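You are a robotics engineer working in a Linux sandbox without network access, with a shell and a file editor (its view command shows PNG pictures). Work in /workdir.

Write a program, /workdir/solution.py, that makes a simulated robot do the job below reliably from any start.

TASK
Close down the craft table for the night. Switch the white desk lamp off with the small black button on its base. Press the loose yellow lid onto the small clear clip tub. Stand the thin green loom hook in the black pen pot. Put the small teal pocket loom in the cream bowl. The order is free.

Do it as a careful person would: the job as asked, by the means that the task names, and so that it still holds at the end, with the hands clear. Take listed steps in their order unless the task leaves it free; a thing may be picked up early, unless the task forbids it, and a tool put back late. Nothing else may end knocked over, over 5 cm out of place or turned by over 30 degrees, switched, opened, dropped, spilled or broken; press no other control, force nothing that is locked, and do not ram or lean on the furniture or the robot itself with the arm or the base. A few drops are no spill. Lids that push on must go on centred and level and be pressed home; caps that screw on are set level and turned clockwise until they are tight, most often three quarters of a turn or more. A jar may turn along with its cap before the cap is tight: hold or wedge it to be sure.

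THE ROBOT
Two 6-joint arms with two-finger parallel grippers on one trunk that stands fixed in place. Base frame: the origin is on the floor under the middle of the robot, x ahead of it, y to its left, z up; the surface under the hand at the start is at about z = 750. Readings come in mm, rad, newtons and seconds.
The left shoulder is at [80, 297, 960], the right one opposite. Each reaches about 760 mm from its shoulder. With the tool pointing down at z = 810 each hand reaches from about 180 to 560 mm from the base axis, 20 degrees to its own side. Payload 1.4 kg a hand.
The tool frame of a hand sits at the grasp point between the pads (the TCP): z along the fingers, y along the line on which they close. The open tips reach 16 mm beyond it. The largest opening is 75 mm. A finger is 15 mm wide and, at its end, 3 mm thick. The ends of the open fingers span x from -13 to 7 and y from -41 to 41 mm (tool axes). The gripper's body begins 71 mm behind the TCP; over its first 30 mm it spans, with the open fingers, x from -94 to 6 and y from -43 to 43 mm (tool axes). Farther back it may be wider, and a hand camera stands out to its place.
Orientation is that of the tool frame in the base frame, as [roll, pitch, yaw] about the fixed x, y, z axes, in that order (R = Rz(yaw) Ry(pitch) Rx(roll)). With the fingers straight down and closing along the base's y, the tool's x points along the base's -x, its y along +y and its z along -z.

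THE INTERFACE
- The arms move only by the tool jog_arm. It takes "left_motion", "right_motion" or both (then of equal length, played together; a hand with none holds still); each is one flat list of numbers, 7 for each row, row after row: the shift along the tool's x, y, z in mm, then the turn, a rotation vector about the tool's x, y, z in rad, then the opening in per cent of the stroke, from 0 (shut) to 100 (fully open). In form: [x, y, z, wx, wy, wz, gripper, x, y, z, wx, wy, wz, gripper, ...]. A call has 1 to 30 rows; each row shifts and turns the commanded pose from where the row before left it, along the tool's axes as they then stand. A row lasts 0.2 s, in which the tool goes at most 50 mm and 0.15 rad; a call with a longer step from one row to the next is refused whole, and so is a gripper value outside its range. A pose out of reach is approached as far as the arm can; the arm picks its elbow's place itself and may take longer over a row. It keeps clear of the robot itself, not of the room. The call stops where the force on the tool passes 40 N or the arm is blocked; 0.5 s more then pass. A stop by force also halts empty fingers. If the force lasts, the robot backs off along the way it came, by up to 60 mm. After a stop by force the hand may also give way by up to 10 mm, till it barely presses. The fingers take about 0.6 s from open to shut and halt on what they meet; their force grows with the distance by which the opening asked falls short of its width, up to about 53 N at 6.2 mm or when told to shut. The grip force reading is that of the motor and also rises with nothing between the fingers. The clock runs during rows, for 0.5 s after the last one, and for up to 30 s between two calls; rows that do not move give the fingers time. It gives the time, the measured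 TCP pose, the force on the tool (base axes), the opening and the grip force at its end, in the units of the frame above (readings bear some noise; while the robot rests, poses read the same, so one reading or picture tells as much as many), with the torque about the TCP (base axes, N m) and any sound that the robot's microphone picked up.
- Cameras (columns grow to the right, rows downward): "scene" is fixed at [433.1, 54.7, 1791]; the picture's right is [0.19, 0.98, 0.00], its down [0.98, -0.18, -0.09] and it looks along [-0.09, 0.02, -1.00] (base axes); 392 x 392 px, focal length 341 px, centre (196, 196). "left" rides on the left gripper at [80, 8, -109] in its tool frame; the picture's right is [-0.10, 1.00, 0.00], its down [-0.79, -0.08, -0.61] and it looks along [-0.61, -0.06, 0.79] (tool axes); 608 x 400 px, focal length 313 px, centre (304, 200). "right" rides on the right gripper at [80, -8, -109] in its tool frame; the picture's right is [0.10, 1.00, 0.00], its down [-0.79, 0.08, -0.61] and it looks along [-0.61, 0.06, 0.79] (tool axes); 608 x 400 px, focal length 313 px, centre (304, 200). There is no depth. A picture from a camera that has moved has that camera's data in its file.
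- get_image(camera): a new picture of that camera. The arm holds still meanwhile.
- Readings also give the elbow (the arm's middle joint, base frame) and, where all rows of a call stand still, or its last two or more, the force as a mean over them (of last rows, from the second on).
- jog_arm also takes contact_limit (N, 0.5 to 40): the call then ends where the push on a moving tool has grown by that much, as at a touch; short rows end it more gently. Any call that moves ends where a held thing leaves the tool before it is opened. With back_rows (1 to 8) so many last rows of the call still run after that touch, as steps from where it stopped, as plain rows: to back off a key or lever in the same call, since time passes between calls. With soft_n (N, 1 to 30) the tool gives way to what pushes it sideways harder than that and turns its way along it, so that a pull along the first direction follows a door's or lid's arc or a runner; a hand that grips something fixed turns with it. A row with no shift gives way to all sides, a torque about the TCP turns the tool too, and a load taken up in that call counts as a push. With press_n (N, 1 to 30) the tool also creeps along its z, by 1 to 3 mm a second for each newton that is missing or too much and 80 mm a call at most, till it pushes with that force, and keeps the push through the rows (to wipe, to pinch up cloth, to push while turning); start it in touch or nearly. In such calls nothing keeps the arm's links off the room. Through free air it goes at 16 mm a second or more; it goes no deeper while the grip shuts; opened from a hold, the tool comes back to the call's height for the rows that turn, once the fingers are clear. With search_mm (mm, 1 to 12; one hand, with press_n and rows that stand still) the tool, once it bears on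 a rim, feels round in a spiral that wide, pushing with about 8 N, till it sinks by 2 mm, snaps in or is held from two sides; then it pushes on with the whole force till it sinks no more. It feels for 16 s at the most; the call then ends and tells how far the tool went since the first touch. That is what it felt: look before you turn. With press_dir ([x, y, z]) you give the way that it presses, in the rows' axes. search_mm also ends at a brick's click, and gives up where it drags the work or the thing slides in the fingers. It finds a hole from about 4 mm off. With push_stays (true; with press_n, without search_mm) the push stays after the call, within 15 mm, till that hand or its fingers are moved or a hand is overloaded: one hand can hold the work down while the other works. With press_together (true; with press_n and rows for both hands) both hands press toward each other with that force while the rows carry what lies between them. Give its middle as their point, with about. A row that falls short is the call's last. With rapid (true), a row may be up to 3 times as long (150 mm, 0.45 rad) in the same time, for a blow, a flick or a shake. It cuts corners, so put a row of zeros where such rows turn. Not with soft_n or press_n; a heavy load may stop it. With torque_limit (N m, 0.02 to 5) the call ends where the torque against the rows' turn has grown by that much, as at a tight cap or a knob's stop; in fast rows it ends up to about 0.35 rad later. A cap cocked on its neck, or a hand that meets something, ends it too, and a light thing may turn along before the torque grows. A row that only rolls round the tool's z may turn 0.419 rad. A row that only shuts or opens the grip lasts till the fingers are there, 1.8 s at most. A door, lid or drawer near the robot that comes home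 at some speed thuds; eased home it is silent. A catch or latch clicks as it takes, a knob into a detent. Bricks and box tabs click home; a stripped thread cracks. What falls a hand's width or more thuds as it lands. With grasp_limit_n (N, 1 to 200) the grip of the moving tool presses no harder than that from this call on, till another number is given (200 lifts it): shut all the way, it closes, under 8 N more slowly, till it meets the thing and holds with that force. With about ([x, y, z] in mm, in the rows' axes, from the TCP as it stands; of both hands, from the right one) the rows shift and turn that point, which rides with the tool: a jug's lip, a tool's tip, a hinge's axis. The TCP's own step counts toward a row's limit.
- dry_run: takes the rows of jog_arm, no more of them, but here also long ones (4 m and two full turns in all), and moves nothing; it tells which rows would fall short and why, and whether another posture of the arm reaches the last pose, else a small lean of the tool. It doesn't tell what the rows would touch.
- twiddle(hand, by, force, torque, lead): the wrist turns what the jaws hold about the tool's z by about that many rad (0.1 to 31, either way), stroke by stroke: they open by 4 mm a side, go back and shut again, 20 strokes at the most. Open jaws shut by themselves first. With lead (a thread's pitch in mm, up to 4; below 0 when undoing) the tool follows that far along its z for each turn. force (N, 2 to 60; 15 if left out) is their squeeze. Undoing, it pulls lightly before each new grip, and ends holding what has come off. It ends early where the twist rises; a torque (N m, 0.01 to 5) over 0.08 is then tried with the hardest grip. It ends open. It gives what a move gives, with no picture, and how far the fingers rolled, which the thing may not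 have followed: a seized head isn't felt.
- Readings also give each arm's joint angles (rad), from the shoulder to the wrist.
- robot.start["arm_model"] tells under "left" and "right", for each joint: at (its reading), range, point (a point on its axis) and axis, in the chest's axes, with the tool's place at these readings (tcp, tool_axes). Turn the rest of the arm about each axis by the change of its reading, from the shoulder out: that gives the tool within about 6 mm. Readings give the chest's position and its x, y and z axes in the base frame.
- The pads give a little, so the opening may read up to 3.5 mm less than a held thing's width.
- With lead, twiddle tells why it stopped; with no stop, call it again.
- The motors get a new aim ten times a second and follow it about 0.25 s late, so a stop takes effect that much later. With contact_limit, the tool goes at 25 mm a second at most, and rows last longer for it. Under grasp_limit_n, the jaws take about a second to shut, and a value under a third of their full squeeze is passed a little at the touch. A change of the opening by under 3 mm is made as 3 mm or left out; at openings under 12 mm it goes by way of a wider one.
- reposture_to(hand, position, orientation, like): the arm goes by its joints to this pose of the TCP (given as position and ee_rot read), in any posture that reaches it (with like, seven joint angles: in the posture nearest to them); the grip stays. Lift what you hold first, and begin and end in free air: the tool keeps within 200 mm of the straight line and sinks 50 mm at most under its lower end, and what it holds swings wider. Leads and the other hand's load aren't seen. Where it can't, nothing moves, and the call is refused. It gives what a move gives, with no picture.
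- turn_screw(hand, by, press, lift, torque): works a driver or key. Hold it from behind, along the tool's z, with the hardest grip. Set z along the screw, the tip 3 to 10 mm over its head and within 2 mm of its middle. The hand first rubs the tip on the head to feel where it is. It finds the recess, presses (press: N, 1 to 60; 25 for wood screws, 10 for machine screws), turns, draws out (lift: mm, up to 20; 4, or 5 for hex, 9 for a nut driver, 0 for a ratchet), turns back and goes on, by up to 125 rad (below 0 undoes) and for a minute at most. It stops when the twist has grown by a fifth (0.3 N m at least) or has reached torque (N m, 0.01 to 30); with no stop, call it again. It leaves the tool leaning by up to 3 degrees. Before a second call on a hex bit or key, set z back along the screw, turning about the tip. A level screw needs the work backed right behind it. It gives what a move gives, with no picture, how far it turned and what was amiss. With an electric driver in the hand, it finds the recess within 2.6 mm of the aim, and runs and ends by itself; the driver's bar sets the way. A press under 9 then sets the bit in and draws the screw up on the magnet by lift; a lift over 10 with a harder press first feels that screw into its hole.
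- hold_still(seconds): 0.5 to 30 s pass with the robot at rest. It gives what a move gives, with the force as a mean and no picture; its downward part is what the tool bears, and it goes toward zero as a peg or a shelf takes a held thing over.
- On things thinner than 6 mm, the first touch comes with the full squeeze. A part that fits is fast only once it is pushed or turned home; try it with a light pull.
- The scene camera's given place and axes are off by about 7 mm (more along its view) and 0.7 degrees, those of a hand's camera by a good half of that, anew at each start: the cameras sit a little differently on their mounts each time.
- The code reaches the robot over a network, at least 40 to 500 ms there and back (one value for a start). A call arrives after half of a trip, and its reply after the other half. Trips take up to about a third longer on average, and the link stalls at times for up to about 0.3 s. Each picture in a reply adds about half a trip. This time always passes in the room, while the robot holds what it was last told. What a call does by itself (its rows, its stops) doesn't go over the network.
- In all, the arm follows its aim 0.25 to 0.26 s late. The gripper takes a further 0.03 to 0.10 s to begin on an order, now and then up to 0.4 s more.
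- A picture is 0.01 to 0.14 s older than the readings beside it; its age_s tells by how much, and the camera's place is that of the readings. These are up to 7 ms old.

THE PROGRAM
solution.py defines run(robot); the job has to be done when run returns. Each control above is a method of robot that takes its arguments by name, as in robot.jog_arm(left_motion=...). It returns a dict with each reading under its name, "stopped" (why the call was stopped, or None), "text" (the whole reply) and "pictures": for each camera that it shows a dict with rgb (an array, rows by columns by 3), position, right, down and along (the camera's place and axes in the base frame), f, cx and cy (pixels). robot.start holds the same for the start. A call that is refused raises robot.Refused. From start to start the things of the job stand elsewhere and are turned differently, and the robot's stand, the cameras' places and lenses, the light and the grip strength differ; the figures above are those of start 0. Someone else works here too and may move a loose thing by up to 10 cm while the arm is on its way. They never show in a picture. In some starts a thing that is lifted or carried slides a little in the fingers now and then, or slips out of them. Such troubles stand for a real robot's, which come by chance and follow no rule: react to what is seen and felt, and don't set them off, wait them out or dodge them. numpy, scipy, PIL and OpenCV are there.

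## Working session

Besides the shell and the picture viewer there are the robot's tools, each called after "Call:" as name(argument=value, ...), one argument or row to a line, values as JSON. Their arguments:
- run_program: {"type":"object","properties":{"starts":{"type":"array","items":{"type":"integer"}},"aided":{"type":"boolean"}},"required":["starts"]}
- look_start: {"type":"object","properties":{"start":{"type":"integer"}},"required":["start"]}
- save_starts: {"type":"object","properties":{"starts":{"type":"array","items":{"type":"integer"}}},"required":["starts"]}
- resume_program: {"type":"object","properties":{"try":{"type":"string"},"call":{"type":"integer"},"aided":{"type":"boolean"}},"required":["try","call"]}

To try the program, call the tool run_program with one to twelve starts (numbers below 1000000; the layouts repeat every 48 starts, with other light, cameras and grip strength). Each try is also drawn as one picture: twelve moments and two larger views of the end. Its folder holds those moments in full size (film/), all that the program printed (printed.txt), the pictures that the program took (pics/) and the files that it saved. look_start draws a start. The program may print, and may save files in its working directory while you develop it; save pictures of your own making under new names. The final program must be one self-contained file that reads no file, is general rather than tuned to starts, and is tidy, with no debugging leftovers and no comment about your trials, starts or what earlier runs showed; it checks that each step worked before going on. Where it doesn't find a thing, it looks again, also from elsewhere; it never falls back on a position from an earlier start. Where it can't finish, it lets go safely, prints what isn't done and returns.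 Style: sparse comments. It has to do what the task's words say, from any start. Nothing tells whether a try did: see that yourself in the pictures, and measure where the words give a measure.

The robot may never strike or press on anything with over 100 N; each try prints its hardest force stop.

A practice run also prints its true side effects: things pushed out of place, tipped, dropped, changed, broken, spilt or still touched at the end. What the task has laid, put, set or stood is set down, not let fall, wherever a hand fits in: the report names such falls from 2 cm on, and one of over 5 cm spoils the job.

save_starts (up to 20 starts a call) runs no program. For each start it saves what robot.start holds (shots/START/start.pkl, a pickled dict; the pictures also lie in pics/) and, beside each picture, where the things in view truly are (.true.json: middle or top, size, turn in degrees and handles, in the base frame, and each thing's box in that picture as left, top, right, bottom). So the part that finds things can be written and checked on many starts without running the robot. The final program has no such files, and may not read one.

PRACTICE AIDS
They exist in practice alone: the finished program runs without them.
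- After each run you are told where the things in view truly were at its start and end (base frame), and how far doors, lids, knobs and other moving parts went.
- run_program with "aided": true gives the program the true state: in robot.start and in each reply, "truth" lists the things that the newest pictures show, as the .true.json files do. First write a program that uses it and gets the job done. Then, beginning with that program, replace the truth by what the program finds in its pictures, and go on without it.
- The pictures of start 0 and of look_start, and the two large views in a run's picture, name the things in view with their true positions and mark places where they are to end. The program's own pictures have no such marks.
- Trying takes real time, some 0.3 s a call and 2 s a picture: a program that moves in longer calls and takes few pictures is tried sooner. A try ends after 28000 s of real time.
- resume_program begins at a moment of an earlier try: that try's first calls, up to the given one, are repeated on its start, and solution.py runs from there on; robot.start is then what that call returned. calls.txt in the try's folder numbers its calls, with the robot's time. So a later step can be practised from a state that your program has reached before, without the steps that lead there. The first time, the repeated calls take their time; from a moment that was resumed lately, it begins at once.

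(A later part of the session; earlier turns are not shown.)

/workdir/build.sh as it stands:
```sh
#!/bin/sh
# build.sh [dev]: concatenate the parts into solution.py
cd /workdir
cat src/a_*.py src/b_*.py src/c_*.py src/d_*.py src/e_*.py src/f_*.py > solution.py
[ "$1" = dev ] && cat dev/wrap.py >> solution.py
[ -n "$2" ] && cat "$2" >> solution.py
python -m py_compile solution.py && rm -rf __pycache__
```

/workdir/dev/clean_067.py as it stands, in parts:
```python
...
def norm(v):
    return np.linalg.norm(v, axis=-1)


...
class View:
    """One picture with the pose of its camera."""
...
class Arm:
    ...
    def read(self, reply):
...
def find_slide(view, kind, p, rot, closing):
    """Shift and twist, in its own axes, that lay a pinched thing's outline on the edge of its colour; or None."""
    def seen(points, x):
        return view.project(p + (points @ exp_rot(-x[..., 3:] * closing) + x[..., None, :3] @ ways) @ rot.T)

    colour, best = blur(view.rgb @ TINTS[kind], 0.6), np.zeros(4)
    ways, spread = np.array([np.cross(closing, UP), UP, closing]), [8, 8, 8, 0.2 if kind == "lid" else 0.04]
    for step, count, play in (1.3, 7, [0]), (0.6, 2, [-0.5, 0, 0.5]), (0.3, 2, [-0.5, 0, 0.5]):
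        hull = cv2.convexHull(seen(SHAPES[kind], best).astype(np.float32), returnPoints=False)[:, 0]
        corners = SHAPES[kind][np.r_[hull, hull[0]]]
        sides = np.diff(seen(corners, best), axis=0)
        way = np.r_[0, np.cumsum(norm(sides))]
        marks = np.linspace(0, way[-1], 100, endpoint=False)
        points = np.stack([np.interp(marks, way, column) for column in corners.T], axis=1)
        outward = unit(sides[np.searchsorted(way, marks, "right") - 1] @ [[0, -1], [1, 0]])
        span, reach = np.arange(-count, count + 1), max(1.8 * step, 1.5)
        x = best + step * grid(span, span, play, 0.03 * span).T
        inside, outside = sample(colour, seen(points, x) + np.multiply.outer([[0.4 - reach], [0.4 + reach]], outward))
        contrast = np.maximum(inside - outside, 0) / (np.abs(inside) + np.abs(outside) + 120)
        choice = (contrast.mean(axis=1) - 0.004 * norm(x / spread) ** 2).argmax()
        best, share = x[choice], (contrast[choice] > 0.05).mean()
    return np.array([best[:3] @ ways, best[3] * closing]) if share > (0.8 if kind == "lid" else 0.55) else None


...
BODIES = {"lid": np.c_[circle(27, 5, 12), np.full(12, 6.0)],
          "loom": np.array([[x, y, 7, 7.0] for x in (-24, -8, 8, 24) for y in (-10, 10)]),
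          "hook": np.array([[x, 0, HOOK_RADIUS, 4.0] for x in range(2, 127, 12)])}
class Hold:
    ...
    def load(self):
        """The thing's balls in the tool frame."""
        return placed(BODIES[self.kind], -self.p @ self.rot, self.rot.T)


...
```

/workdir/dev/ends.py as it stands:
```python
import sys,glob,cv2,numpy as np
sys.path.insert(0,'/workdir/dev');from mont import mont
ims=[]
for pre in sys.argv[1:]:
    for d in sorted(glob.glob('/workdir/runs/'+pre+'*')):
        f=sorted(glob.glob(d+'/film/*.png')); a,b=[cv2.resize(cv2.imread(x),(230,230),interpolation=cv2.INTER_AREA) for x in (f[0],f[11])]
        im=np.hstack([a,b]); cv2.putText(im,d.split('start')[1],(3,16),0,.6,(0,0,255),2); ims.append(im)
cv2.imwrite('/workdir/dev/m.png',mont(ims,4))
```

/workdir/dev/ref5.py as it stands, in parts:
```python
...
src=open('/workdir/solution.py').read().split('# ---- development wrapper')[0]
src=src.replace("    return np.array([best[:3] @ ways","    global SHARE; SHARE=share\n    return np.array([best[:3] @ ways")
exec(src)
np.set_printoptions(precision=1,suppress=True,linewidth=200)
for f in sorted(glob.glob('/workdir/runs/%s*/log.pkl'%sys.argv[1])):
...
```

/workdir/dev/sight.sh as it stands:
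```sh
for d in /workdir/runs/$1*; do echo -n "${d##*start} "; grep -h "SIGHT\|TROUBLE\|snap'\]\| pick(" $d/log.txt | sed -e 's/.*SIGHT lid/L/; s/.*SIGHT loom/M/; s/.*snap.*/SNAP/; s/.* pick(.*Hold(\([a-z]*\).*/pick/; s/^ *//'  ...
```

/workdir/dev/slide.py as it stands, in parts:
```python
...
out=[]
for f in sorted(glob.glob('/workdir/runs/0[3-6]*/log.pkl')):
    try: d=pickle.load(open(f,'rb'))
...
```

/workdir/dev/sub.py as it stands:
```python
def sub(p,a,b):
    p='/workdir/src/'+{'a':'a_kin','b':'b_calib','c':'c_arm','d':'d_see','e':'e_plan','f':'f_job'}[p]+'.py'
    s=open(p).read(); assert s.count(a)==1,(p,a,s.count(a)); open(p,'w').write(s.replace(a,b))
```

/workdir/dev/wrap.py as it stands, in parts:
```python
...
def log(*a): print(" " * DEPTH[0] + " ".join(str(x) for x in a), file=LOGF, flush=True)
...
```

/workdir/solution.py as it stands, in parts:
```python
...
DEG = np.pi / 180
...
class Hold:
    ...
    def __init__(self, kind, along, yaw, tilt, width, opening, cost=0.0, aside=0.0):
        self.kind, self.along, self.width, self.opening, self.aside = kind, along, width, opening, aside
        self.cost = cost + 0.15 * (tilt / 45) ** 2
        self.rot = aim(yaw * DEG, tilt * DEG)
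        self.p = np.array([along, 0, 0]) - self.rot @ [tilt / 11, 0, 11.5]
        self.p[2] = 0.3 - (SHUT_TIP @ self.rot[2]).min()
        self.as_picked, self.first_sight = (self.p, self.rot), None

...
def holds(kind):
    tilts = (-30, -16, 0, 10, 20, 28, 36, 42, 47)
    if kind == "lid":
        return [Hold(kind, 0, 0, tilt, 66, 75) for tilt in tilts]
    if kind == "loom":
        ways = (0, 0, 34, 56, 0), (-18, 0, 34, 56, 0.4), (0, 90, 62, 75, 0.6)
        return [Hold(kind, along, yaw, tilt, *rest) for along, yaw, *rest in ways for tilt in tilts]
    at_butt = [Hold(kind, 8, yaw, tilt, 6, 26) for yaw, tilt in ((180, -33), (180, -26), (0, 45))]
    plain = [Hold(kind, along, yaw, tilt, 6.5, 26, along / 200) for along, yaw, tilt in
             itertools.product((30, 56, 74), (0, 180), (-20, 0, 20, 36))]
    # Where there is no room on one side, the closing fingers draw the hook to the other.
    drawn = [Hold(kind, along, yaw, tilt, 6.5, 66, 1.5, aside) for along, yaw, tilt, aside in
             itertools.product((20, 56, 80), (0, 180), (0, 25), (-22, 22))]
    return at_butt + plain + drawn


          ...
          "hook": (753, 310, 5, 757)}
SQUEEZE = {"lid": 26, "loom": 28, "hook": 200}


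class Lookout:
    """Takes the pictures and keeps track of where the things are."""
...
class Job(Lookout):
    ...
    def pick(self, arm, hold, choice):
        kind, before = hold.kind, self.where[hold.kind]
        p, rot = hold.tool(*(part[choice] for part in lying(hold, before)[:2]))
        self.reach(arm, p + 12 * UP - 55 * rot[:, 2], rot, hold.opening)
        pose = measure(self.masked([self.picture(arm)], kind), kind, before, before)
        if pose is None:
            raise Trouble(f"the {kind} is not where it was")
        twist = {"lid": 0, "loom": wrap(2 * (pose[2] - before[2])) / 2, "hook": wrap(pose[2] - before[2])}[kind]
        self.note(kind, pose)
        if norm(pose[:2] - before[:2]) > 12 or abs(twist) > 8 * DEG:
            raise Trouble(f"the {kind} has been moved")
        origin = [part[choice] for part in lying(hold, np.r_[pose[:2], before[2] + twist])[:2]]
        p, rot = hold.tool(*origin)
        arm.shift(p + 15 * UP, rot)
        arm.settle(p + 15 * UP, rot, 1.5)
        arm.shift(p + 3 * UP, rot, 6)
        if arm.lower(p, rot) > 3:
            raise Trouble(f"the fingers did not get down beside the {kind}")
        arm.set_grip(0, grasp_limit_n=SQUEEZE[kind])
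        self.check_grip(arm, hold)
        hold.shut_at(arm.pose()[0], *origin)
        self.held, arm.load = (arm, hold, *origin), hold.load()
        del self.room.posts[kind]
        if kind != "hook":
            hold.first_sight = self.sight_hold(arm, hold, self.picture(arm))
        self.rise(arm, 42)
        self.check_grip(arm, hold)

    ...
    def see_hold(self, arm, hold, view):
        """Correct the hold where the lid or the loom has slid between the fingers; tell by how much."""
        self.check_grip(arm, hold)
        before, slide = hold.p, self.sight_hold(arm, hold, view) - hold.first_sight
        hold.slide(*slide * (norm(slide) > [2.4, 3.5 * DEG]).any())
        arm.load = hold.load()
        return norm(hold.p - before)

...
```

Call:
run_program(
  starts=[148],
  aided=false,
)

```text
start 148: the program ran to its end; ended at 314 s after 181 calls; force stops 0; side effects: none; picture: runs/069_start148/film.png
truly, at the start (base frame, mm): desk lamp switch middle [768.0, 392.0, 772.0], slid to -0.0 (shut 0.0, open 2.0); clip tub middle [551.0, 231.0, 765.0], turned 44.0 degrees; spare loom hook middle [308.0, 131.0, 753.0], turned 169.0 degrees; pen pot top [537.0, -105.0, 754.0], turned -163.0 degrees; pocket loom middle [623.0, 165.0, 761.0], turned -132.0 degrees; sorting bowl top [716.0, -25.0, 757.0], turned -46.0 degrees; pen middle [515.0, -86.0, 825.0], turned -44.0 degrees; pen middle [510.0, -112.0, 825.0], turned 18.0 degrees; pencil middle [530.0, -136.0, 839.0], turned 77.0 degrees; pencil middle [544.0, -74.0, 839.0], turned -101.0 degrees; marker pen middle [553.0, -102.0, 821.0], turned -57.0 degrees; pen pot middle [537.0, -105.0, 799.0], turned -163.0 degrees; pen middle [557.0, -125.0, 825.0], turned 132.0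 degrees; lid middle [594.0, 311.0, 755.0], turned -45.0 degrees
truly, at the end (base frame, mm): spare loom hook middle [308.0, 131.0, 753.0], turned 169.0 degrees; pen pot top [537.0, -105.0, 754.0], turned -163.0 degrees; pocket loom middle [713.0, -28.0, 776.0], turned -135.0 degrees; sorting bowl top [715.0, -26.0, 757.0], turned -46.0 degrees; pencil middle [530.0, -136.0, 839.0], turned 77.0 degrees; lid middle [553.0, 232.0, 778.0], turned -70.0 degrees; pen middle [510.0, -112.0, 825.0], turned 18.0 degrees; pen middle [515.0, -86.0, 825.0], turned -44.0 degrees; pen middle [557.0, -125.0, 825.0], turned 132.0 degrees; box lid middle [360.0, 757.0, 957.0], turned -37.0 degrees; gift box middle [360.0, 757.0, 908.0], turned -37.0 degrees; marker pen middle [553.0, -102.0, 821.0], turned -57.0 degrees; pen pot middle [537.0, -105.0, 799.0], turned -163.0 degrees; pencil middle [544.0, -74.0, 839.0], turned -101.0 degrees
truly, parts that move: desk lamp switch slides from 0 (shut) to 2 (open) mm: -0 at the start, -0 to 0.6 on the way, -0 at the end; band drawer slides from 0 (shut) to 280 (open) mm: 0 at the start, 0 to 0 on the way, 0 at the end
Setback: the loom cannot be brought to its place as it is held.
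Setback: the loom has been moved.
All done.
```

```bash
cd /workdir && cp dev/clean_067.py solution.py && sh dev/sight.sh 069; awk '/^stow_loom/{f=1} f' runs/069_start148/log.txt | grep -v "mv#\|usable_arms\|=> \[left\|=> \[view" | cut -c1-170 | head -75
```

```text
148 pick|L t20 0.0,-0.1,0.3 r-0.5|L t20 -0.3,-0.1,0.3 r0.0|L t20 -0.3,-0.3,0.3 r0.0|SNAP|pick|M t47 -0.1,0.1,-4.2 r6.2|M t47 3.3,-0.3,-1.0 r-2.2|TROUBLE the loom cannot be brought to its place as it is held|pick|TROUBLE the loom has been moved|pick|M t47 0.7,0.0,1.0 r-1.7|M t47 2.7,0.1,0.3 r-2.2|
stow_loom() #102
 find(bowl) #102
  inspect(bowl, [706.57 -24.35]) #102
   look(bowl, [706.57 -24.35], []) #102
    pic 28 left ties 6 slack [-0.5  0.4 -0.1 -0.5  1.4  1.4]
   measure([view], bowl, [706.57 -24.35]) #104
    => [706.8  -23.59   0.  ] 0.0s
   => True 5.3s
 fetch(loom) #104
  find(loom) #104
   inspect(loom, [613.33 165.74]) #104
    look(loom, [613.33 165.74], []) #104
     pic 29 left ties 6 slack [0.1 0.5 0.3 0.7 0.6 0.5]
    measure([view], loom, [613.33 165.74]) #106
     => [614.29 166.31   0.84] 0.0s
    => True 4.3s
  fetch(loom, arr(24, 3)) #106
  pick(left, Hold(loom [-5.5  0.  16.5] tilt 47), 0) #106
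   set_grip(left, 56) #106
   pic 30 left ties 6 slack [ 0.5  0.8 -0.1 -0.  -1.   0.3]
   measure([view], loom, [614.29 166.31   0.84], [614.29 166.31   0.84]) #109
    => [612.83 164.3    0.82] 0.0s
   settle(left, [609.07 160.29 781.49], R(z=[ 0.5   0.53 -0.68]), 1.50) #110
   lower(left, [609.07 160.29 766.49], R(z=[ 0.5   0.53 -0.68])) #112
    => -0.42 0.9s
   set_grip(left, 0) #113
   pic 31 left ties 5 slack [ 0.   0.  -0.4  0.3 -1.2  0.2]
   sight_hold(left, Hold(loom [-4.1  0.  17.2] tilt 47), view) #115
    => [[-0.1   0.15 -4.2 ]
 [ 0.    0.11  0.  ]] 0.1s
   SIGHT loom t47 -0.1,0.1,-4.2 r6.2
 bring(left, Hold(loom [-4.1  0.  17.2] tilt 47)) #116
  pic 32 left ties 6 slack [-0.3  0.6 -0.3 -0.1 -0.2 -0.1]
  see_hold(left, Hold(loom [-4.1  0.  17.2] tilt 47), view) #118
   sight_hold(left, Hold(loom [-4.1  0.  17.2] tilt 47), view) #118
    => [[ 3.3  -0.3  -1.  ]
 [-0.   -0.04 -0.  ]] 0.1s
   SIGHT loom t47 3.3,-0.3,-1.0 r-2.2
   => 2.63 0.1s
  measure([view], bowl, [706.8  -23.59   0.  ]) #118
   => [707.06 -24.51   0.  ] 0.0s
  TROUBLE the loom cannot be brought to its place as it is held
 TROUBLE the loom cannot be brought to its place as it is held
recover() #118
 put_back() #118
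  set_down(left, Hold(loom [-5.3  0.4 14.9] tilt 39), [612.83 164.3  750.  ], R(z=[0. 0. 1.])) #119
   lower(left, [610.05 161.33 767.18], R(z=[ 0.5   0.53 -0.68])) #121
    => 0.76 9.0s
   let_go(left, Hold(loom [-4.1  0.  17.2] tilt 47)) #128
    set_grip(left, 46) #128
 draw_back() #130
loom_is_stowed() #130
 look(bowl, [707.06 -24.51   0.  ]) #130
  set_grip(left, 75.00) #131
  pic 33 left ties 6 slack [ 0.7  0.3  0.  -0.9  1.3  0.1]
 measure([view], bowl, [707.06 -24.51   0.  ]) #133
  => [707.42 -24.58   0.  ] 0.0s
 => False 4.9s
stow_loom() #133
 find(bowl) #133
  inspect(bowl, [707.06 -24.51]) #133
   look(bowl, [707.06 -24.51], []) #133
    pic 34 left ties 6 slack [ 0.3  0.  -0.2 -0.   0.6  0.5]
   measure([view], bowl, [707.06 -24.51]) #135
    => [707.56 -24.57   0.  ] 0.0s
   => True 3.0s
 fetch(loom) #135
  find(loom) #135
   inspect(loom, [612.83 164.3 ]) #135
    look(loom, [612.83 164.3 ], []) #135
     pic 35 left ties 6 slack [ 0.3 -0.6  0.4  0.6  0.1 -0.3]
    measure([view], loom, [612.83 164.3 ]) #137
     => [615.71 165.13   0.81] 0.0s
    => True 3.9s
  fetch(loom, arr(24, 3)) #137
```

```bash
cd /workdir && export OPENBLAS_NUM_THREADS=1 && cat > dev/ref6.py <<'E'
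import sys,glob,pickle,numpy as np
src=open('/workdir/dev/clean_067.py').read()
src=src.replace("    return np.array([best[:3] @ ways","    global SHARE; SHARE=share\n    return np.array([best[:3] @ ways, best[3] * closing])\n    return np.array([best[:3] @ ways")
exec(src)
np.set_printoptions(precision=1,suppress=True,linewidth=200)
rows=[]
for f in sorted(glob.glob('/workdir/runs/0[3-6]*/log.pkl')):
    try: d=pickle.load(open(f,'rb'))
    except Exception: continue
    for k,vd in enumerate(d['views']):
        if len(vd.get('load',[]))!=8 or not np.isfinite(vd['place']).all(): continue
        v=View.__new__(View); v.__dict__.update(vd); p,R=v.tool
        L=v.load[:,:3]; B=BODIES['loom'][:,:3]; c=L.mean(0)
        U,_,Vt=np.linalg.svd((L-c).T@(B-B.mean(0))); M=U@np.diag([1,1,np.linalg.det(U@Vt)])@Vt; o=c-M@B.mean(0)
        s=find_slide(v,'loom',p+R@o,R@M,M[1].round())
        rows.append((f.split('/')[-2],k,p[2],np.degrees(np.arccos(-M[2,2])),norm(s[0]),np.degrees(norm(s[1])),SHARE))
A=np.array([r[2:] for r in rows]); up=A[:,0]>785
print(up.sum(),'carried; shift',np.percentile(A[up,2],[50,90,97,100]),'twist',np.percentile(A[up,3],[50,90,97,100]),'share',np.round(100*np.percentile(A[up,4],[0,3,50])))
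for r in rows:
    if r[4]>3 or r[5]>3 or r[6]<.75: print(r[0],r[1],np.array(r[2:6]),round(r[6],2))
E
python dev/ref6.py
```

```text
66 carried; shift [1.  3.3 4.4 6.4] twist [0.5 2.2 2.8 4. ] share [72. 77. 88.]
030_start78 38 [865.5  10.    3.6   2.8] 0.92
031_start115 27 [862.3  10.    3.4   4. ] 0.9
035_start103 31 [868.5  36.    6.4   1.2] 0.83
035_start219 26 [863.2  10.    3.3   3.3] 0.9
035_start64 31 [857.6   0.    5.4   0. ] 0.8
037_start102 27 [868.5  36.    3.    1.7] 0.89
055_start111 29 [863.3  10.    4.3   1. ] 0.72
056_start175 32 [863.   42.    3.4   1.7] 0.86
069_start148 31 [768.1  47.    4.3   6.2] 0.98
069_start148 32 [865.   47.    3.5   2.2] 0.91
```

```bash
cd /workdir && export OPENBLAS_NUM_THREADS=1 && python - <<'E'
exec(open('dev/sub.py').read())
sub('f','''SQUEEZE = {"lid": 26, "loom": 28, "hook": 200}
''','''SQUEEZE = {"lid": 26, "loom": 28, "hook": 200}
# The least shift and twist between the fingers that call for a correction.
LEAST_SLIDE = {"lid": (2.4, 3.5 * DEG), "loom": (5.0, 6 * DEG)}
''')
sub('f','''        if kind != "hook":
            hold.first_sight''','''        if kind == "lid":
            hold.first_sight''')
sub('f','''(norm(slide) > [2.4, 3.5 * DEG]).any())''','''(norm(slide) > LEAST_SLIDE[hold.kind]).any())''')
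sub('e','''self.as_picked, self.first_sight = (self.p, self.rot), None''','''self.as_picked, self.first_sight = (self.p, self.rot), np.zeros((2, 3))''')
E
./build.sh && awk 'length>120{print FILENAME": "FNR}' solution.py; diff dev/clean_067.py solution.py; md5sum solution.py; cp solution.py dev/clean_070.py
```

```text
1137c1137
<         self.as_picked, self.first_sight = (self.p, self.rot), None
---
>         self.as_picked, self.first_sight = (self.p, self.rot), np.zeros((2, 3))
1318a1319,1320
> # The least shift and twist between the fingers that call for a correction.
> LEAST_SLIDE = {"lid": (2.4, 3.5 * DEG), "loom": (5.0, 6 * DEG)}
1547c1549
<         if kind != "hook":
---
>         if kind == "lid":
1591c1593
<         hold.slide(*slide * (norm(slide) > [2.4, 3.5 * DEG]).any())
---
>         hold.slide(*slide * (norm(slide) > LEAST_SLIDE[hold.kind]).any())
a8a596558a0b9bf9b4bffe620c4ef8bd  solution.py
```

Call:
run_program(
  starts=[196,156,157,158,159,160,161,162,164,165,166,167],
  aided=false,
)

```text
start 196: the program ran to its end; ended at 435 s after 196 calls; force stops 0; side effects: none; picture: runs/070_start196/film.png
truly, at the start (base frame, mm): desk lamp switch middle [768.0, 392.0, 772.0], slid to -0.0 (shut 0.0, open 2.0); clip tub middle [551.0, 231.0, 765.0], turned 44.0 degrees; spare loom hook middle [308.0, 131.0, 753.0], turned 169.0 degrees; pen pot top [537.0, -105.0, 754.0], turned -163.0 degrees; pocket loom middle [623.0, 165.0, 761.0], turned -132.0 degrees; sorting bowl top [716.0, -25.0, 757.0], turned -46.0 degrees; pen middle [510.0, -112.0, 825.0], turned 18.0 degrees; pen middle [515.0, -86.0, 825.0], turned -44.0 degrees; pencil middle [530.0, -136.0, 839.0], turned 77.0 degrees; pencil middle [544.0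, -74.0, 839.0], turned -101.0 degrees; marker pen middle [553.0, -102.0, 821.0], turned -57.0 degrees; pen middle [557.0, -125.0, 825.0], turned 132.0 degrees; pen pot middle [537.0, -105.0, 799.0], turned -163.0 degrees; lid middle [594.0, 311.0, 755.0], turned -45.0 degrees
truly, at the end (base frame, mm): spare loom hook middle [546.0, -90.0, 812.0], turned -146.0 degrees; pen pot top [537.0, -105.0, 754.0], turned -163.0 degrees; pocket loom middle [704.0, -19.0, 776.0], turned 152.0 degrees; sorting bowl top [706.0, -21.0, 757.0], turned -47.0 degrees; pencil middle [530.0, -136.0, 839.0], turned 77.0 degrees; lid middle [554.0, 231.0, 778.0], turned -71.0 degrees; pen middle [510.0, -112.0, 825.0], turned 18.0 degrees; pen middle [515.0, -86.0, 825.0], turned -44.0 degrees; pen middle [557.0, -125.0, 825.0], turned 132.0 degrees; box lid middle [360.0, 757.0, 957.0], turned -37.0 degrees; gift box middle [360.0, 757.0, 908.0], turned -37.0 degrees; marker pen middle [553.0, -102.0, 821.0], turned -57.0 degrees; pen pot middle [537.0, -105.0, 799.0], turned -163.0 degrees; pencil middle [544.0, -74.0, 839.0], turned -101.0 degrees
truly, parts that move: desk lamp switch slides from 0 (shut) to 2 (open) mm: -0 at the start, -0 to 0.5 on the way, -0 at the end; band drawer slides from 0 (shut) to 280 (open) mm: 0 at the start, 0 to 0 on the way, 0 at the end
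All done.

start 156: the program ran to its end; ended at 426 s after 226 calls; force stops 0; side effects: none; picture: runs/070_start156/film.png
truly, at the start (base frame, mm): desk lamp switch middle [720.0, 83.0, 772.0], slid to -0.0 (shut 0.0, open 2.0); clip tub middle [417.0, 111.0, 765.0], turned -38.0 degrees; spare loom hook middle [369.0, 189.0, 753.0], turned 179.0 degrees; pen pot top [291.0, 60.0, 754.0], turned 12.0 degrees; pocket loom middle [384.0, 34.0, 761.0], turned 177.0 degrees; sorting bowl top [413.0, -107.0, 757.0], turned 38.0 degrees; pencil middle [281.0, 29.0, 839.0], turned 74.0 degrees; pen middle [311.0, 39.0, 825.0], turned 132.0 degrees; marker pen middle [274.0, 59.0, 821.0], turned 118.0 degrees; pen middle [319.0, 65.0, 825.0], turned -166.0 degrees; pencil middle [301.0, 90.0, 839.0], turned -107.0 degrees; pen middle [273.0, 82.0, 825.0], turned -52.0 degrees; pen pot middle [291.0, 60.0, 799.0], turned 12.0 degrees; sorting bowl middle [413.0, -107.0, 769.0], turned 38.0 degrees; lid middle [540.0, 150.0, 755.0], turned -90.0 degrees
truly, at the end (base frame, mm): desk lamp switch middle [720.0, 83.0, 772.0], slid to -0.0 (shut 0.0, open 2.0); clip tub middle [417.0, 111.0, 765.0], turned -37.0 degrees; spare loom hook middle [312.0, 54.0, 814.0], turned 156.0 degrees; pen pot top [291.0, 60.0, 754.0], turned 12.0 degrees; pocket loom middle [414.0, -106.0, 776.0], turned 15.0 degrees; sorting bowl top [413.0, -107.0, 757.0], turned 38.0 degrees; pencil middle [301.0, 90.0, 839.0], turned -107.0 degrees; pen middle [273.0, 82.0, 825.0], turned -52.0 degrees; pen middle [319.0, 65.0, 825.0], turned -163.0 degrees; marker pen middle [274.0, 59.0, 821.0], turned 118.0 degrees; pen pot middle [291.0, 60.0, 799.0], turned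 12.0 degrees; pencil middle [281.0, 29.0, 839.0], turned 74.0 degrees; pen middle [311.0, 39.0, 825.0], turned 132.0 degrees; lid middle [417.0, 111.0, 778.0], turned -158.0 degrees; kitchen scale middle [300.0, -650.0, 759.0], turned -90.0 degrees; sorting bowl middle [413.0, -107.0, 769.0], turned 38.0 degrees
truly, parts that move: desk lamp switch slides from 0 (shut) to 2 (open) mm: -0 at the start, -0 to 1 on the way, -0 at the end
All done.

start 157: the program ran to its end; ended at 298 s after 169 calls; force stops 0; side effects: none; picture: runs/070_start157/film.png
truly, at the start (base frame, mm): desk lamp switch middle [720.0, 84.0, 772.0], slid to -0.0 (shut 0.0, open 2.0); clip tub middle [435.0, 146.0, 765.0], turned -6.0 degrees; spare loom hook middle [234.0, 129.0, 753.0], turned -118.0 degrees; pen pot top [245.0, -121.0, 754.0], turned 163.0 degrees; pocket loom middle [374.0, 31.0, 761.0], turned 173.0 degrees; sorting bowl top [465.0, -170.0, 757.0], turned -5.0 degrees; pencil middle [268.0, -99.0, 839.0], turned -135.0 degrees; pen middle [237.0, -93.0, 825.0], turned -77.0 degrees; pencil middle [222.0, -143.0, 839.0], turned 44.0 degrees; pen middle [218.0, -112.0, 825.0], turned -15.0 degrees; pen middle [250.0, -149.0, 825.0], turned 99.0 degrees; marker pen middle [260.0, -128.0, 821.0], turned -91.0 degrees; pen pot middle [245.0, -121.0, 799.0], turned 163.0 degrees; sorting bowl middle [465.0, -170.0, 769.0], turned -5.0 degrees; lid middle [540.0, 150.0, 755.0], turned -90.0 degrees
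truly, at the end (base frame, mm): spare loom hook middle [245.0, -133.0, 813.0], turned 140.0 degrees; pen pot top [245.0, -121.0, 754.0], turned 163.0 degrees; pocket loom middle [465.0, -171.0, 776.0], turned -165.0 degrees; sorting bowl top [465.0, -170.0, 757.0], turned -6.0 degrees; pencil middle [222.0, -143.0, 839.0], turned 44.0 degrees; pen middle [250.0, -149.0, 825.0], turned 99.0 degrees; marker pen middle [260.0, -128.0, 822.0], turned -107.0 degrees; pen middle [218.0, -112.0, 825.0], turned -15.0 degrees; pencil middle [268.0, -99.0, 839.0], turned -135.0 degrees; pen pot middle [245.0, -121.0, 799.0], turned 163.0 degrees; pen middle [237.0, -93.0, 825.0], turned -77.0 degrees; lid middle [434.0, 146.0, 778.0], turned -125.0 degrees; sorting bowl middle [465.0, -170.0, 769.0], turned -6.0 degrees; kitchen scale middle [300.0, -650.0, 759.0], turned -90.0 degrees; loom hook middle [538.0, -442.0, 753.0], turned 48.0 degrees; C-clip middle [513.0, -95.0, 751.0], turned -46.0 degrees
truly, parts that move: desk lamp switch slides from 0 (shut) to 2 (open) mm: -0 at the start, -0 to 1 on the way, -0 at the end
All done.

start 158: the program ran to its end; ended at 431 s after 203 calls; force stops 0; side effects: none; picture: runs/070_start158/film.png
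truly, at the start (base frame, mm): desk lamp switch middle [720.0, 83.0, 772.0], slid to -0.0 (shut 0.0, open 2.0); clip tub middle [384.0, 131.0, 765.0], turned -176.0 degrees; spare loom hook middle [236.0, 131.0, 753.0], turned -120.0 degrees; pen pot top [214.0, -101.0, 754.0], turned -166.0 degrees; pocket loom middle [457.0, 51.0, 761.0], turned -177.0 degrees; sorting bowl top [351.0, -212.0, 757.0], turned -110.0 degrees; pencil middle [222.0, -70.0, 839.0], turned -104.0 degrees; pencil middle [205.0, -132.0, 839.0], turned 75.0 degrees; pen middle [233.0, -122.0, 825.0], turned 130.0 degrees; marker pen middle [231.0, -99.0, 821.0], turned -59.0 degrees; pen pot middle [214.0, -101.0, 799.0], turned -166.0 degrees; C-clip middle [370.0, 130.0, 755.0], turned 134.0 degrees; C-clip middle [376.0, 142.0, 755.0], turned 14.0 degrees; C-clip middle [392.0, 120.0, 755.0], turned -110.0 degrees; sorting bowl middle [351.0, -212.0, 769.0], turned -110.0 degrees; lid middle [540.0, 150.0, 755.0], turned -90.0 degrees
truly, at the end (base frame, mm): spare loom hook middle [214.0, -106.0, 806.0], turned 160.0 degrees; pen pot top [214.0, -101.0, 754.0], turned -166.0 degrees; pocket loom middle [352.0, -211.0, 776.0], turned -151.0 degrees; sorting bowl top [351.0, -212.0, 757.0], turned -110.0 degrees; pencil middle [205.0, -132.0, 839.0], turned 75.0 degrees; sorting bowl middle [351.0, -212.0, 769.0], turned -110.0 degrees; pen middle [233.0, -122.0, 825.0], turned 130.0 degrees; pen middle [186.0, -107.0, 825.0], turned 16.0 degrees; marker pen middle [231.0, -98.0, 822.0], turned -95.0 degrees; pencil middle [222.0, -70.0, 839.0], turned -104.0 degrees; pen middle [193.0, -81.0, 825.0], turned -46.0 degrees; pen pot middle [214.0, -101.0, 799.0], turned -166.0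 degrees; lid middle [384.0, 131.0, 778.0], turned -120.0 degrees; kitchen scale middle [300.0, -650.0, 759.0], turned -90.0 degrees; loom hook middle [538.0, -442.0, 753.0], turned 48.0 degrees; C-clip middle [497.0, -71.0, 751.0], turned -27.0 degrees
truly, parts that move: desk lamp switch slides from 0 (shut) to 2 (open) mm: -0 at the start, -0 to 1.6 on the way, -0 at the end; band box lid turns from 0 (shut) to 115 (open) degrees: 115 at the start, 115 to 115 on the way, 115 at the end
Setback: the loom is not in the fingers as it should be.
All done.

start 159: the program ran to its end; ended at 373 s after 197 calls; force stops 0; side effects: none; picture: runs/070_start159/film.png
truly, at the start (base frame, mm): desk lamp switch middle [670.0, 84.0, 772.0], slid to -0.0 (shut 0.0, open 2.0); clip tub middle [376.0, 134.0, 765.0], turned 6.0 degrees; spare loom hook middle [227.0, 279.0, 753.0], turned -11.0 degrees; pocket loom middle [394.0, 38.0, 761.0], turned -143.0 degrees; sorting bowl top [237.0, -181.0, 757.0], turned -47.0 degrees; pencil middle [251.0, -52.0, 839.0], turned 83.0 degrees; pen middle [279.0, -37.0, 825.0], turned 141.0 degrees; pencil middle [261.0, 12.0, 839.0], turned -98.0 degrees; pen middle [283.0, -11.0, 825.0], turned -157.0 degrees; pen middle [235.0, -2.0, 825.0], turned -43.0 degrees; marker pen middle [240.0, -24.0, 821.0], turned 127.0 degrees; pen pot middle [256.0, -20.0, 799.0], turned 21.0 degrees; sorting bowl middle [237.0, -181.0, 769.0], turned -47.0 degrees; C-clip middle [368.0, 145.0, 755.0], turned 73.0 degrees; C-clip middle [381.0, 146.0, 755.0], turned -179.0 degrees; C-clip middle [363.0, 132.0, 755.0], turned -112.0 degrees
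truly, at the end (base frame, mm): desk lamp switch middle [670.0, 84.0, 772.0], slid to -0.0 (shut 0.0, open 2.0); clip tub middle [372.0, 134.0, 765.0], turned 4.0 degrees; spare loom hook middle [278.0, -23.0, 815.0], turned 168.0 degrees; pocket loom middle [236.0, -183.0, 776.0], turned -116.0 degrees; sorting bowl top [237.0, -181.0, 757.0], turned -47.0 degrees; sorting bowl middle [237.0, -181.0, 769.0], turned -47.0 degrees; lid middle [372.0, 134.0, 778.0], turned -116.0 degrees; pencil middle [251.0, -52.0, 839.0], turned 83.0 degrees; loom hook middle [488.0, -442.0, 753.0], turned 48.0 degrees; pen middle [279.0, -37.0, 825.0], turned 141.0 degrees; kitchen scale middle [250.0, -650.0, 759.0], turned -90.0 degrees; marker pen middle [240.0, -24.0, 821.0], turned 127.0 degrees; pencil middle [261.0, 12.0, 839.0], turned -98.0 degrees; loose blue loom band middle [394.0, -621.0, 751.0]; pen middle [283.0, -11.0, 825.0], turned -156.0 degrees; pen middle [235.0, -2.0, 825.0], turned -43.0 degrees
truly, parts that move: desk lamp switch slides from 0 (shut) to 2 (open) mm: -0 at the start, -0 to 1.9 on the way, -0 at the end
All done.

start 160: the program ran to its end; ended at 346 s after 194 calls; force stops 0; side effects: none; picture: runs/070_start160/film.png
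truly, at the start (base frame, mm): clip tub middle [400.0, 348.0, 765.0], turned -87.0 degrees; spare loom hook middle [284.0, 254.0, 753.0], turned -157.0 degrees; pen pot top [250.0, 71.0, 754.0], turned -83.0 degrees; pocket loom middle [351.0, 64.0, 761.0], turned -128.0 degrees; sorting bowl top [242.0, -89.0, 757.0], turned -92.0 degrees; pencil middle [279.0, 59.0, 839.0], turned 158.0 degrees; pen middle [252.0, 43.0, 825.0], turned 99.0 degrees; pen middle [228.0, 53.0, 825.0], turned 37.0 degrees; pencil middle [221.0, 83.0, 839.0], turned -21.0 degrees; pen middle [273.0, 87.0, 825.0], turned -147.0 degrees; marker pen middle [250.0, 88.0, 821.0], turned 23.0 degrees; sorting bowl middle [242.0, -89.0, 769.0], turned -92.0 degrees; pen pot middle [250.0, 71.0, 799.0], turned -83.0 degrees; lid middle [490.0, 200.0, 755.0], turned -90.0 degrees; peg loom middle [610.0, -233.0, 761.0], turned 81.0 degrees
truly, at the end (base frame, mm): desk lamp switch middle [670.0, 133.0, 772.0], slid to -0.0 (shut 0.0, open 2.0); spare loom hook middle [243.0, 50.0, 815.0], turned 74.0 degrees; pen pot top [250.0, 71.0, 754.0], turned -83.0 degrees; pocket loom middle [242.0, -90.0, 776.0], turned 91.0 degrees; sorting bowl top [242.0, -89.0, 757.0], turned -91.0 degrees; lid middle [399.0, 348.0, 778.0], turned -71.0 degrees; pencil middle [221.0, 83.0, 839.0], turned -21.0 degrees; pen middle [273.0, 87.0, 825.0], turned -147.0 degrees; loom hook middle [488.0, -392.0, 753.0], turned 48.0 degrees; marker pen middle [250.0, 88.0, 821.0], turned 23.0 degrees; kitchen scale middle [250.0, -600.0, 759.0], turned -90.0 degrees; pencil middle [279.0, 59.0, 839.0], turned 158.0 degrees; loose blue loom band middle [394.0, -571.0, 751.0]; sorting bowl middle [242.0, -89.0,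 769.0], turned -91.0 degrees; pen middle [228.0, 53.0, 825.0], turned 37.0 degrees; pen pot middle [250.0, 71.0, 799.0], turned -83.0 degrees
truly, parts that move: desk lamp switch slides from 0 (shut) to 2 (open) mm: -0 at the start, -0 to 1.2 on the way, -0 at the end
All done.

start 161: the program ran to its end; ended at 425 s after 239 calls; force stops 0; side effects: none; picture: runs/070_start161/film.png
truly, at the start (base frame, mm): desk lamp switch middle [768.0, 392.0, 772.0], slid to -0.0 (shut 0.0, open 2.0); clip tub middle [402.0, 273.0, 765.0], turned 88.0 degrees; spare loom hook middle [401.0, 149.0, 753.0], turned -30.0 degrees; pocket loom middle [713.0, 67.0, 761.0], turned 160.0 degrees; sorting bowl top [677.0, -111.0, 757.0], turned -114.0 degrees; pencil middle [468.0, -65.0, 839.0], turned -16.0 degrees; pen middle [477.0, -93.0, 825.0], turned 39.0 degrees; pen middle [493.0, -46.0, 825.0], turned -75.0 degrees; marker pen middle [500.0, -91.0, 821.0], turned -151.0 degrees; box lid middle [360.0, 757.0, 957.0], turned -37.0 degrees; pen middle [519.0, -54.0, 825.0], turned -137.0 degrees; pencil middle [529.0, -83.0, 839.0], turned 165.0 degrees; pen pot middle [499.0, -74.0, 799.0], turned 103.0 degrees; gift box middle [360.0, 757.0, 908.0], turned -37.0 degrees; top right chest drawer middle [333.0, 809.0, 735.0], slid to 0.0 (shut 0.0, open 343.0)
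truly, at the end (base frame, mm): spare loom hook middle [510.0, -82.0, 810.0], turned 120.0 degrees; pen pot top [499.0, -74.0, 754.0], turned 103.0 degrees; pocket loom middle [678.0, -110.0, 775.0], turned -164.0 degrees; sorting bowl top [675.0, -110.0, 757.0], turned -114.0 degrees; lid middle [404.0, 273.0, 778.0], turned -59.0 degrees; pen middle [477.0, -93.0, 825.0], turned 39.0 degrees; pencil middle [468.0, -65.0, 839.0], turned -16.0 degrees; marker pen middle [500.0, -91.0, 821.0], turned -151.0 degrees; box lid middle [360.0, 757.0, 957.0], turned -37.0 degrees; pencil middle [529.0, -83.0, 839.0], turned 165.0 degrees; gift box middle [360.0, 757.0, 908.0], turned -37.0 degrees; pen middle [493.0, -46.0, 825.0], turned -75.0 degrees; pen pot middle [499.0, -74.0, 799.0], turned 103.0 degrees; pen middle [519.0, -54.0, 825.0], turned -137.0 degrees
truly, parts that move: desk lamp switch slides from 0 (shut) to 2 (open) mm: -0 at the start, -0 to 0.9 on the way, -0 at the end; top right chest drawer slides from 0 (shut) to 343 (open) mm: 0 at the start, 0 to 0 on the way, 0 at the end; band drawer slides from 0 (shut) to 280 (open) mm: 0 at the start, 0 to 0 on the way, 0 at the end
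All done.

start 162: the program ran to its end; ended at 329 s after 165 calls; force stops 0; side effects: none; picture: runs/070_start162/film.png
truly, at the start (base frame, mm): desk lamp switch middle [639.0, -450.0, 772.0], slid to -0.0 (shut 0.0, open 2.0); clip tub middle [407.0, -233.0, 765.0], turned -45.0 degrees; spare loom hook middle [479.0, -20.0, 753.0], turned 91.0 degrees; pen pot top [322.0, -164.0, 754.0], turned -138.0 degrees; pocket loom middle [381.0, -347.0, 761.0], turned -141.0 degrees; sorting bowl top [207.0, -469.0, 757.0], turned 11.0 degrees; pencil middle [315.0, -133.0, 839.0], turned -76.0 degrees; pen middle [295.0, -156.0, 825.0], turned -18.0 degrees; pencil middle [329.0, -195.0, 839.0], turned 103.0 degrees; marker pen middle [336.0, -155.0, 821.0], turned -32.0 degrees; pen middle [301.0, -182.0, 825.0], turned 44.0 degrees; pen middle [349.0, -174.0, 825.0], turned 158.0 degrees; pen pot middle [322.0, -164.0, 799.0], turned -138.0 degrees; sorting bowl middle [207.0, -469.0, 769.0], turned 11.0 degrees; lid middle [559.0, -276.0, 755.0], turned -135.0 degrees; peg loom middle [338.0, -667.0, 761.0], turned 36.0 degrees
truly, at the end (base frame, mm): desk lamp switch middle [639.0, -450.0, 772.0], slid to -0.0 (shut 0.0, open 2.0); clip tub middle [401.0, -237.0, 765.0], turned -44.0 degrees; spare loom hook middle [325.0, -145.0, 813.0], turned -121.0 degrees; pen pot top [322.0, -164.0, 754.0], turned -138.0 degrees; pocket loom middle [208.0, -471.0, 776.0], turned 105.0 degrees; sorting bowl top [207.0, -469.0, 757.0], turned 11.0 degrees; pencil middle [329.0, -195.0, 839.0], turned 103.0 degrees; pen middle [301.0, -182.0, 825.0], turned 44.0 degrees; sorting bowl middle [207.0, -469.0, 769.0], turned 11.0 degrees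; pen middle [295.0, -156.0, 825.0], turned -18.0 degrees; pen middle [349.0, -174.0, 825.0], turned 158.0 degrees; pencil middle [315.0, -133.0, 839.0], turned -76.0 degrees; marker pen middle [336.0, -155.0, 821.0], turned -32.0 degrees; lid middle [401.0, -237.0, 778.0], turned 168.0 degrees; pen pot middle [322.0, -164.0, 799.0], turned -138.0 degrees; peg loom middle [338.0, -667.0, 761.0], turned 36.0 degrees
truly, parts that move: desk lamp switch slides from 0 (shut) to 2 (open) mm: -0 at the start, -0 to 1 on the way, -0 at the end; band drawer slides from 0 (shut) to 280 (open) mm: 0 at the start, 0 to 0 on the way, 0 at the end
All done.

start 164: the program ran to its end; ended at 345 s after 166 calls; force stops 0; side effects: none; picture: runs/070_start164/film.png
truly, at the start (base frame, mm): desk lamp switch middle [720.0, 133.0, 772.0], slid to -0.0 (shut 0.0, open 2.0); clip tub middle [353.0, 263.0, 765.0], turned -145.0 degrees; spare loom hook middle [238.0, 254.0, 753.0], turned 141.0 degrees; pen pot top [277.0, 6.0, 754.0], turned -5.0 degrees; pocket loom middle [409.0, 35.0, 761.0], turned -112.0 degrees; sorting bowl top [410.0, -136.0, 757.0], turned 16.0 degrees; pencil middle [259.0, -21.0, 839.0], turned 57.0 degrees; pen middle [290.0, -20.0, 825.0], turned 115.0 degrees; pencil middle [295.0, 32.0, 839.0], turned -124.0 degrees; pen middle [305.0, 3.0, 825.0], turned 177.0 degrees; pen middle [266.0, 32.0, 825.0], turned -69.0 degrees; marker pen middle [261.0, 9.0, 821.0], turned 102.0 degrees; pen pot middle [277.0, 6.0, 799.0], turned -5.0 degrees; sorting bowl middle [410.0, -136.0, 769.0], turned 16.0 degrees; lid middle [540.0, 200.0, 755.0], turned -90.0 degrees
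truly, at the end (base frame, mm): desk lamp switch middle [720.0, 133.0, 772.0], slid to -0.0 (shut 0.0, open 2.0); clip tub middle [352.0, 262.0, 765.0], turned -145.0 degrees; spare loom hook middle [293.0, -2.0, 813.0], turned 158.0 degrees; pen pot top [277.0, 6.0, 754.0], turned -5.0 degrees; pocket loom middle [410.0, -135.0, 776.0], turned -120.0 degrees; sorting bowl top [410.0, -136.0, 757.0], turned 15.0 degrees; lid middle [352.0, 262.0, 778.0], turned -98.0 degrees; kitchen scale middle [300.0, -600.0, 759.0], turned -90.0 degrees; sorting bowl middle [410.0, -136.0, 769.0], turned 15.0 degrees; pencil middle [295.0, 32.0, 839.0], turned -124.0 degrees; kitchen scale tare button middle [214.0, -655.0, 769.0], slid to -0.0 (shut 0.0, open 2.0); pen middle [266.0, 32.0, 825.0], turned -69.0 degrees; loom hook middle [538.0, -392.0, 753.0], turned 48.0 degrees; pencil middle [259.0, -21.0, 839.0], turned 57.0 degrees; pen middle [290.0, -20.0, 825.0], turned 115.0 degrees; marker pen middle [261.0, 9.0, 821.0], turned 101.0 degrees
truly, parts that move: desk lamp switch slides from 0 (shut) to 2 (open) mm: -0 at the start, -0 to 1.3 on the way, -0 at the end; kitchen scale tare button slides from 0 (shut) to 2 (open) mm: -0 at the start, -0 to -0 on the way, -0 at the end
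All done.

start 165: the program ran to its end; ended at 309 s after 173 calls; force stops 0; side effects: none; picture: runs/070_start165/film.png
truly, at the start (base frame, mm): desk lamp switch middle [770.0, 134.0, 772.0], slid to -0.0 (shut 0.0, open 2.0); clip tub middle [467.0, 204.0, 765.0], turned 79.0 degrees; spare loom hook middle [395.0, 311.0, 753.0], turned 40.0 degrees; pen pot top [252.0, 98.0, 754.0], turned -164.0 degrees; pocket loom middle [527.0, 54.0, 761.0], turned 97.0 degrees; sorting bowl top [398.0, -140.0, 757.0], turned -171.0 degrees; pencil middle [259.0, 129.0, 839.0], turned -101.0 degrees; pen middle [230.0, 117.0, 825.0], turned -44.0 degrees; pencil middle [245.0, 67.0, 839.0], turned 77.0 degrees; marker pen middle [269.0, 101.0, 821.0], turned -57.0 degrees; pen middle [272.0, 78.0, 825.0], turned 132.0 degrees; pen middle [225.0, 91.0, 825.0], turned 18.0 degrees; pen pot middle [252.0, 98.0, 799.0], turned -164.0 degrees; sorting bowl middle [398.0, -140.0, 769.0], turned -171.0 degrees; lid middle [590.0, 200.0, 755.0], turned -90.0 degrees; band drawer middle [392.0, 30.0, 651.0], slid to 0.0 (shut 0.0, open 280.0)
truly, at the end (base frame, mm): desk lamp switch middle [770.0, 134.0, 772.0], slid to -0.0 (shut 0.0, open 2.0); clip tub middle [466.0, 204.0, 765.0], turned 79.0 degrees; spare loom hook middle [259.0, 89.0, 813.0], turned 169.0 degrees; pen pot top [252.0, 98.0, 754.0], turned -164.0 degrees; pocket loom middle [399.0, -139.0, 776.0], turned 120.0 degrees; sorting bowl top [398.0, -140.0, 757.0], turned -170.0 degrees; pencil middle [259.0, 129.0, 839.0], turned -101.0 degrees; pen middle [230.0, 117.0, 825.0], turned -44.0 degrees; marker pen middle [269.0, 101.0, 822.0], turned -86.0 degrees; pen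 middle [225.0, 91.0, 825.0], turned 19.0 degrees; pen middle [272.0, 78.0, 825.0], turned 132.0 degrees; pencil middle [245.0, 67.0, 839.0], turned 77.0 degrees; pen pot middle [252.0, 98.0, 799.0], turned -164.0 degrees; lid middle [466.0, 204.0, 778.0], turned -115.0 degrees; kitchen scale middle [350.0, -600.0, 759.0], turned -90.0 degrees; sorting bowl middle [398.0, -140.0, 769.0], turned -170.0 degrees
truly, parts that move: desk lamp switch slides from 0 (shut) to 2 (open) mm: -0 at the start, -0 to 0.8 on the way, -0 at the end; band drawer slides from 0 (shut) to 280 (open) mm: 0 at the start, 0 to 0 on the way, 0 at the end; kitchen scale tare button slides from 0 (shut) to 2 (open) mm: -0 at the start, -0 to -0 on the way, -0 at the end
All done.

start 166: the program ran to its end; ended at 353 s after 190 calls; force stops 0; side effects: none; picture: runs/070_start166/film.png
truly, at the start (base frame, mm): desk lamp switch middle [720.0, 133.0, 772.0], slid to -0.0 (shut 0.0, open 2.0); clip tub middle [358.0, 313.0, 765.0], turned 175.0 degrees; spare loom hook middle [313.0, 196.0, 753.0], turned -108.0 degrees; pocket loom middle [423.0, 142.0, 761.0], turned 114.0 degrees; sorting bowl top [464.0, -135.0, 757.0], turned 5.0 degrees; pencil middle [247.0, -16.0, 839.0], turned 147.0 degrees; pen middle [247.0, 15.0, 825.0], turned -155.0 degrees; pencil middle [195.0, 20.0, 839.0], turned -34.0 degrees; pen middle [224.0, 30.0, 825.0], turned -93.0 degrees; marker pen middle [217.0, -14.0, 821.0], turned -169.0 degrees; pen pot middle [221.0, 2.0, 799.0], turned 85.0 degrees; C-clip middle [350.0, 302.0, 755.0], turned -10.0 degrees; C-clip middle [364.0, 301.0, 755.0], turned -118.0 degrees; C-clip middle [345.0, 314.0, 755.0], turned 125.0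 degrees; C-clip middle [371.0, 312.0, 755.0], turned 57.0 degrees; C-clip middle [352.0, 325.0, 755.0], turned 5.0 degrees
truly, at the end (base frame, mm): desk lamp switch middle [720.0, 133.0, 772.0], slid to -0.0 (shut 0.0, open 2.0); spare loom hook middle [229.0, 21.0, 814.0], turned -110.0 degrees; pocket loom middle [464.0, -137.0, 776.0], turned 118.0 degrees; sorting bowl top [463.0, -136.0, 757.0], turned 4.0 degrees; lid middle [355.0, 312.0, 778.0], turned -101.0 degrees; kitchen scale middle [300.0, -600.0, 759.0], turned -90.0 degrees; kitchen scale tare button middle [214.0, -655.0, 769.0], slid to -0.0 (shut 0.0, open 2.0); pen middle [224.0, 30.0, 825.0], turned -91.0 degrees; loom hook middle [538.0, -392.0, 753.0], turned 48.0 degrees; pencil middle [195.0, 20.0, 839.0], turned -34.0 degrees; pencil middle [247.0, -16.0, 839.0], turned 147.0 degrees; pen middle [247.0, 15.0, 825.0], turned -155.0 degrees; sorting bowl middle [463.0, -136.0, 769.0], turned 4.0 degrees; marker pen middle [217.0, -14.0, 821.0], turned -169.0 degrees; pen middle [195.0, -9.0, 825.0], turned 21.0 degrees; pen pot middle [221.0, 2.0, 799.0], turned 85.0 degrees
truly, parts that move: desk lamp switch slides from 0 (shut) to 2 (open) mm: -0 at the start, -0 to 0.1 on the way, -0 at the end; kitchen scale tare button slides from 0 (shut) to 2 (open) mm: -0 at the start, -0 to -0 on the way, -0 at the end
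All done.

start 167: the program ran to its end; ended at 383 s after 218 calls; force stops 0; side effects: none; picture: runs/070_start167/film.png
truly, at the start (base frame, mm): desk lamp switch middle [720.0, 133.0, 772.0], slid to -0.0 (shut 0.0, open 2.0); clip tub middle [424.0, 226.0, 765.0], turned -39.0 degrees; spare loom hook middle [234.0, 318.0, 753.0], turned 15.0 degrees; pen pot top [276.0, 93.0, 754.0], turned -23.0 degrees; pocket loom middle [389.0, 112.0, 761.0], turned 146.0 degrees; sorting bowl top [350.0, -93.0, 757.0], turned -112.0 degrees; pencil middle [251.0, 73.0, 839.0], turned 39.0 degrees; pen middle [281.0, 65.0, 825.0], turned 97.0 degrees; pen middle [302.0, 81.0, 825.0], turned 159.0 degrees; pencil middle [301.0, 113.0, 839.0], turned -142.0 degrees; marker pen middle [262.0, 101.0, 821.0], turned 84.0 degrees; pen middle [273.0, 121.0, 825.0], turned -87.0 degrees; sorting bowl middle [350.0, -93.0, 769.0], turned -112.0 degrees; pen pot middle [276.0, 93.0, 799.0], turned -23.0 degrees; lid middle [540.0, 200.0, 755.0], turned -90.0 degrees; desk lamp middle [714.0, 219.0, 978.0], turned -143.0 degrees
truly, at the end (base frame, mm): clip tub middle [424.0, 226.0, 765.0], turned -39.0 degrees; spare loom hook middle [291.0, 78.0, 815.0], turned 137.0 degrees; pen pot top [276.0, 93.0, 754.0], turned -23.0 degrees; pocket loom middle [350.0, -93.0, 775.0], turned 120.0 degrees; sorting bowl top [350.0, -93.0, 757.0], turned -112.0 degrees; pen middle [273.0, 121.0, 825.0], turned -87.0 degrees; pencil middle [301.0, 113.0, 839.0], turned -142.0 degrees; lid middle [424.0, 226.0, 778.0], turned -127.0 degrees; marker pen middle [262.0, 101.0, 821.0], turned 84.0 degrees; pencil middle [251.0, 73.0, 839.0], turned 40.0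 degrees; pen middle [302.0, 82.0, 825.0], turned 165.0 degrees; kitchen scale middle [300.0, -600.0, 759.0], turned -90.0 degrees; pen pot middle [276.0, 93.0, 799.0], turned -23.0 degrees; pen middle [281.0, 65.0, 825.0], turned 97.0 degrees; sorting bowl middle [350.0, -93.0, 769.0], turned -112.0 degrees; loom hook middle [538.0, -392.0, 753.0], turned 48.0 degrees
truly, parts that move: desk lamp switch slides from 0 (shut) to 2 (open) mm: -0 at the start, -0 to 2 on the way, -0 at the end
All done.
```

```bash
cd /workdir && export OPENBLAS_NUM_THREADS=1 && python dev/ends.py 070
```

```text
(no output)
```

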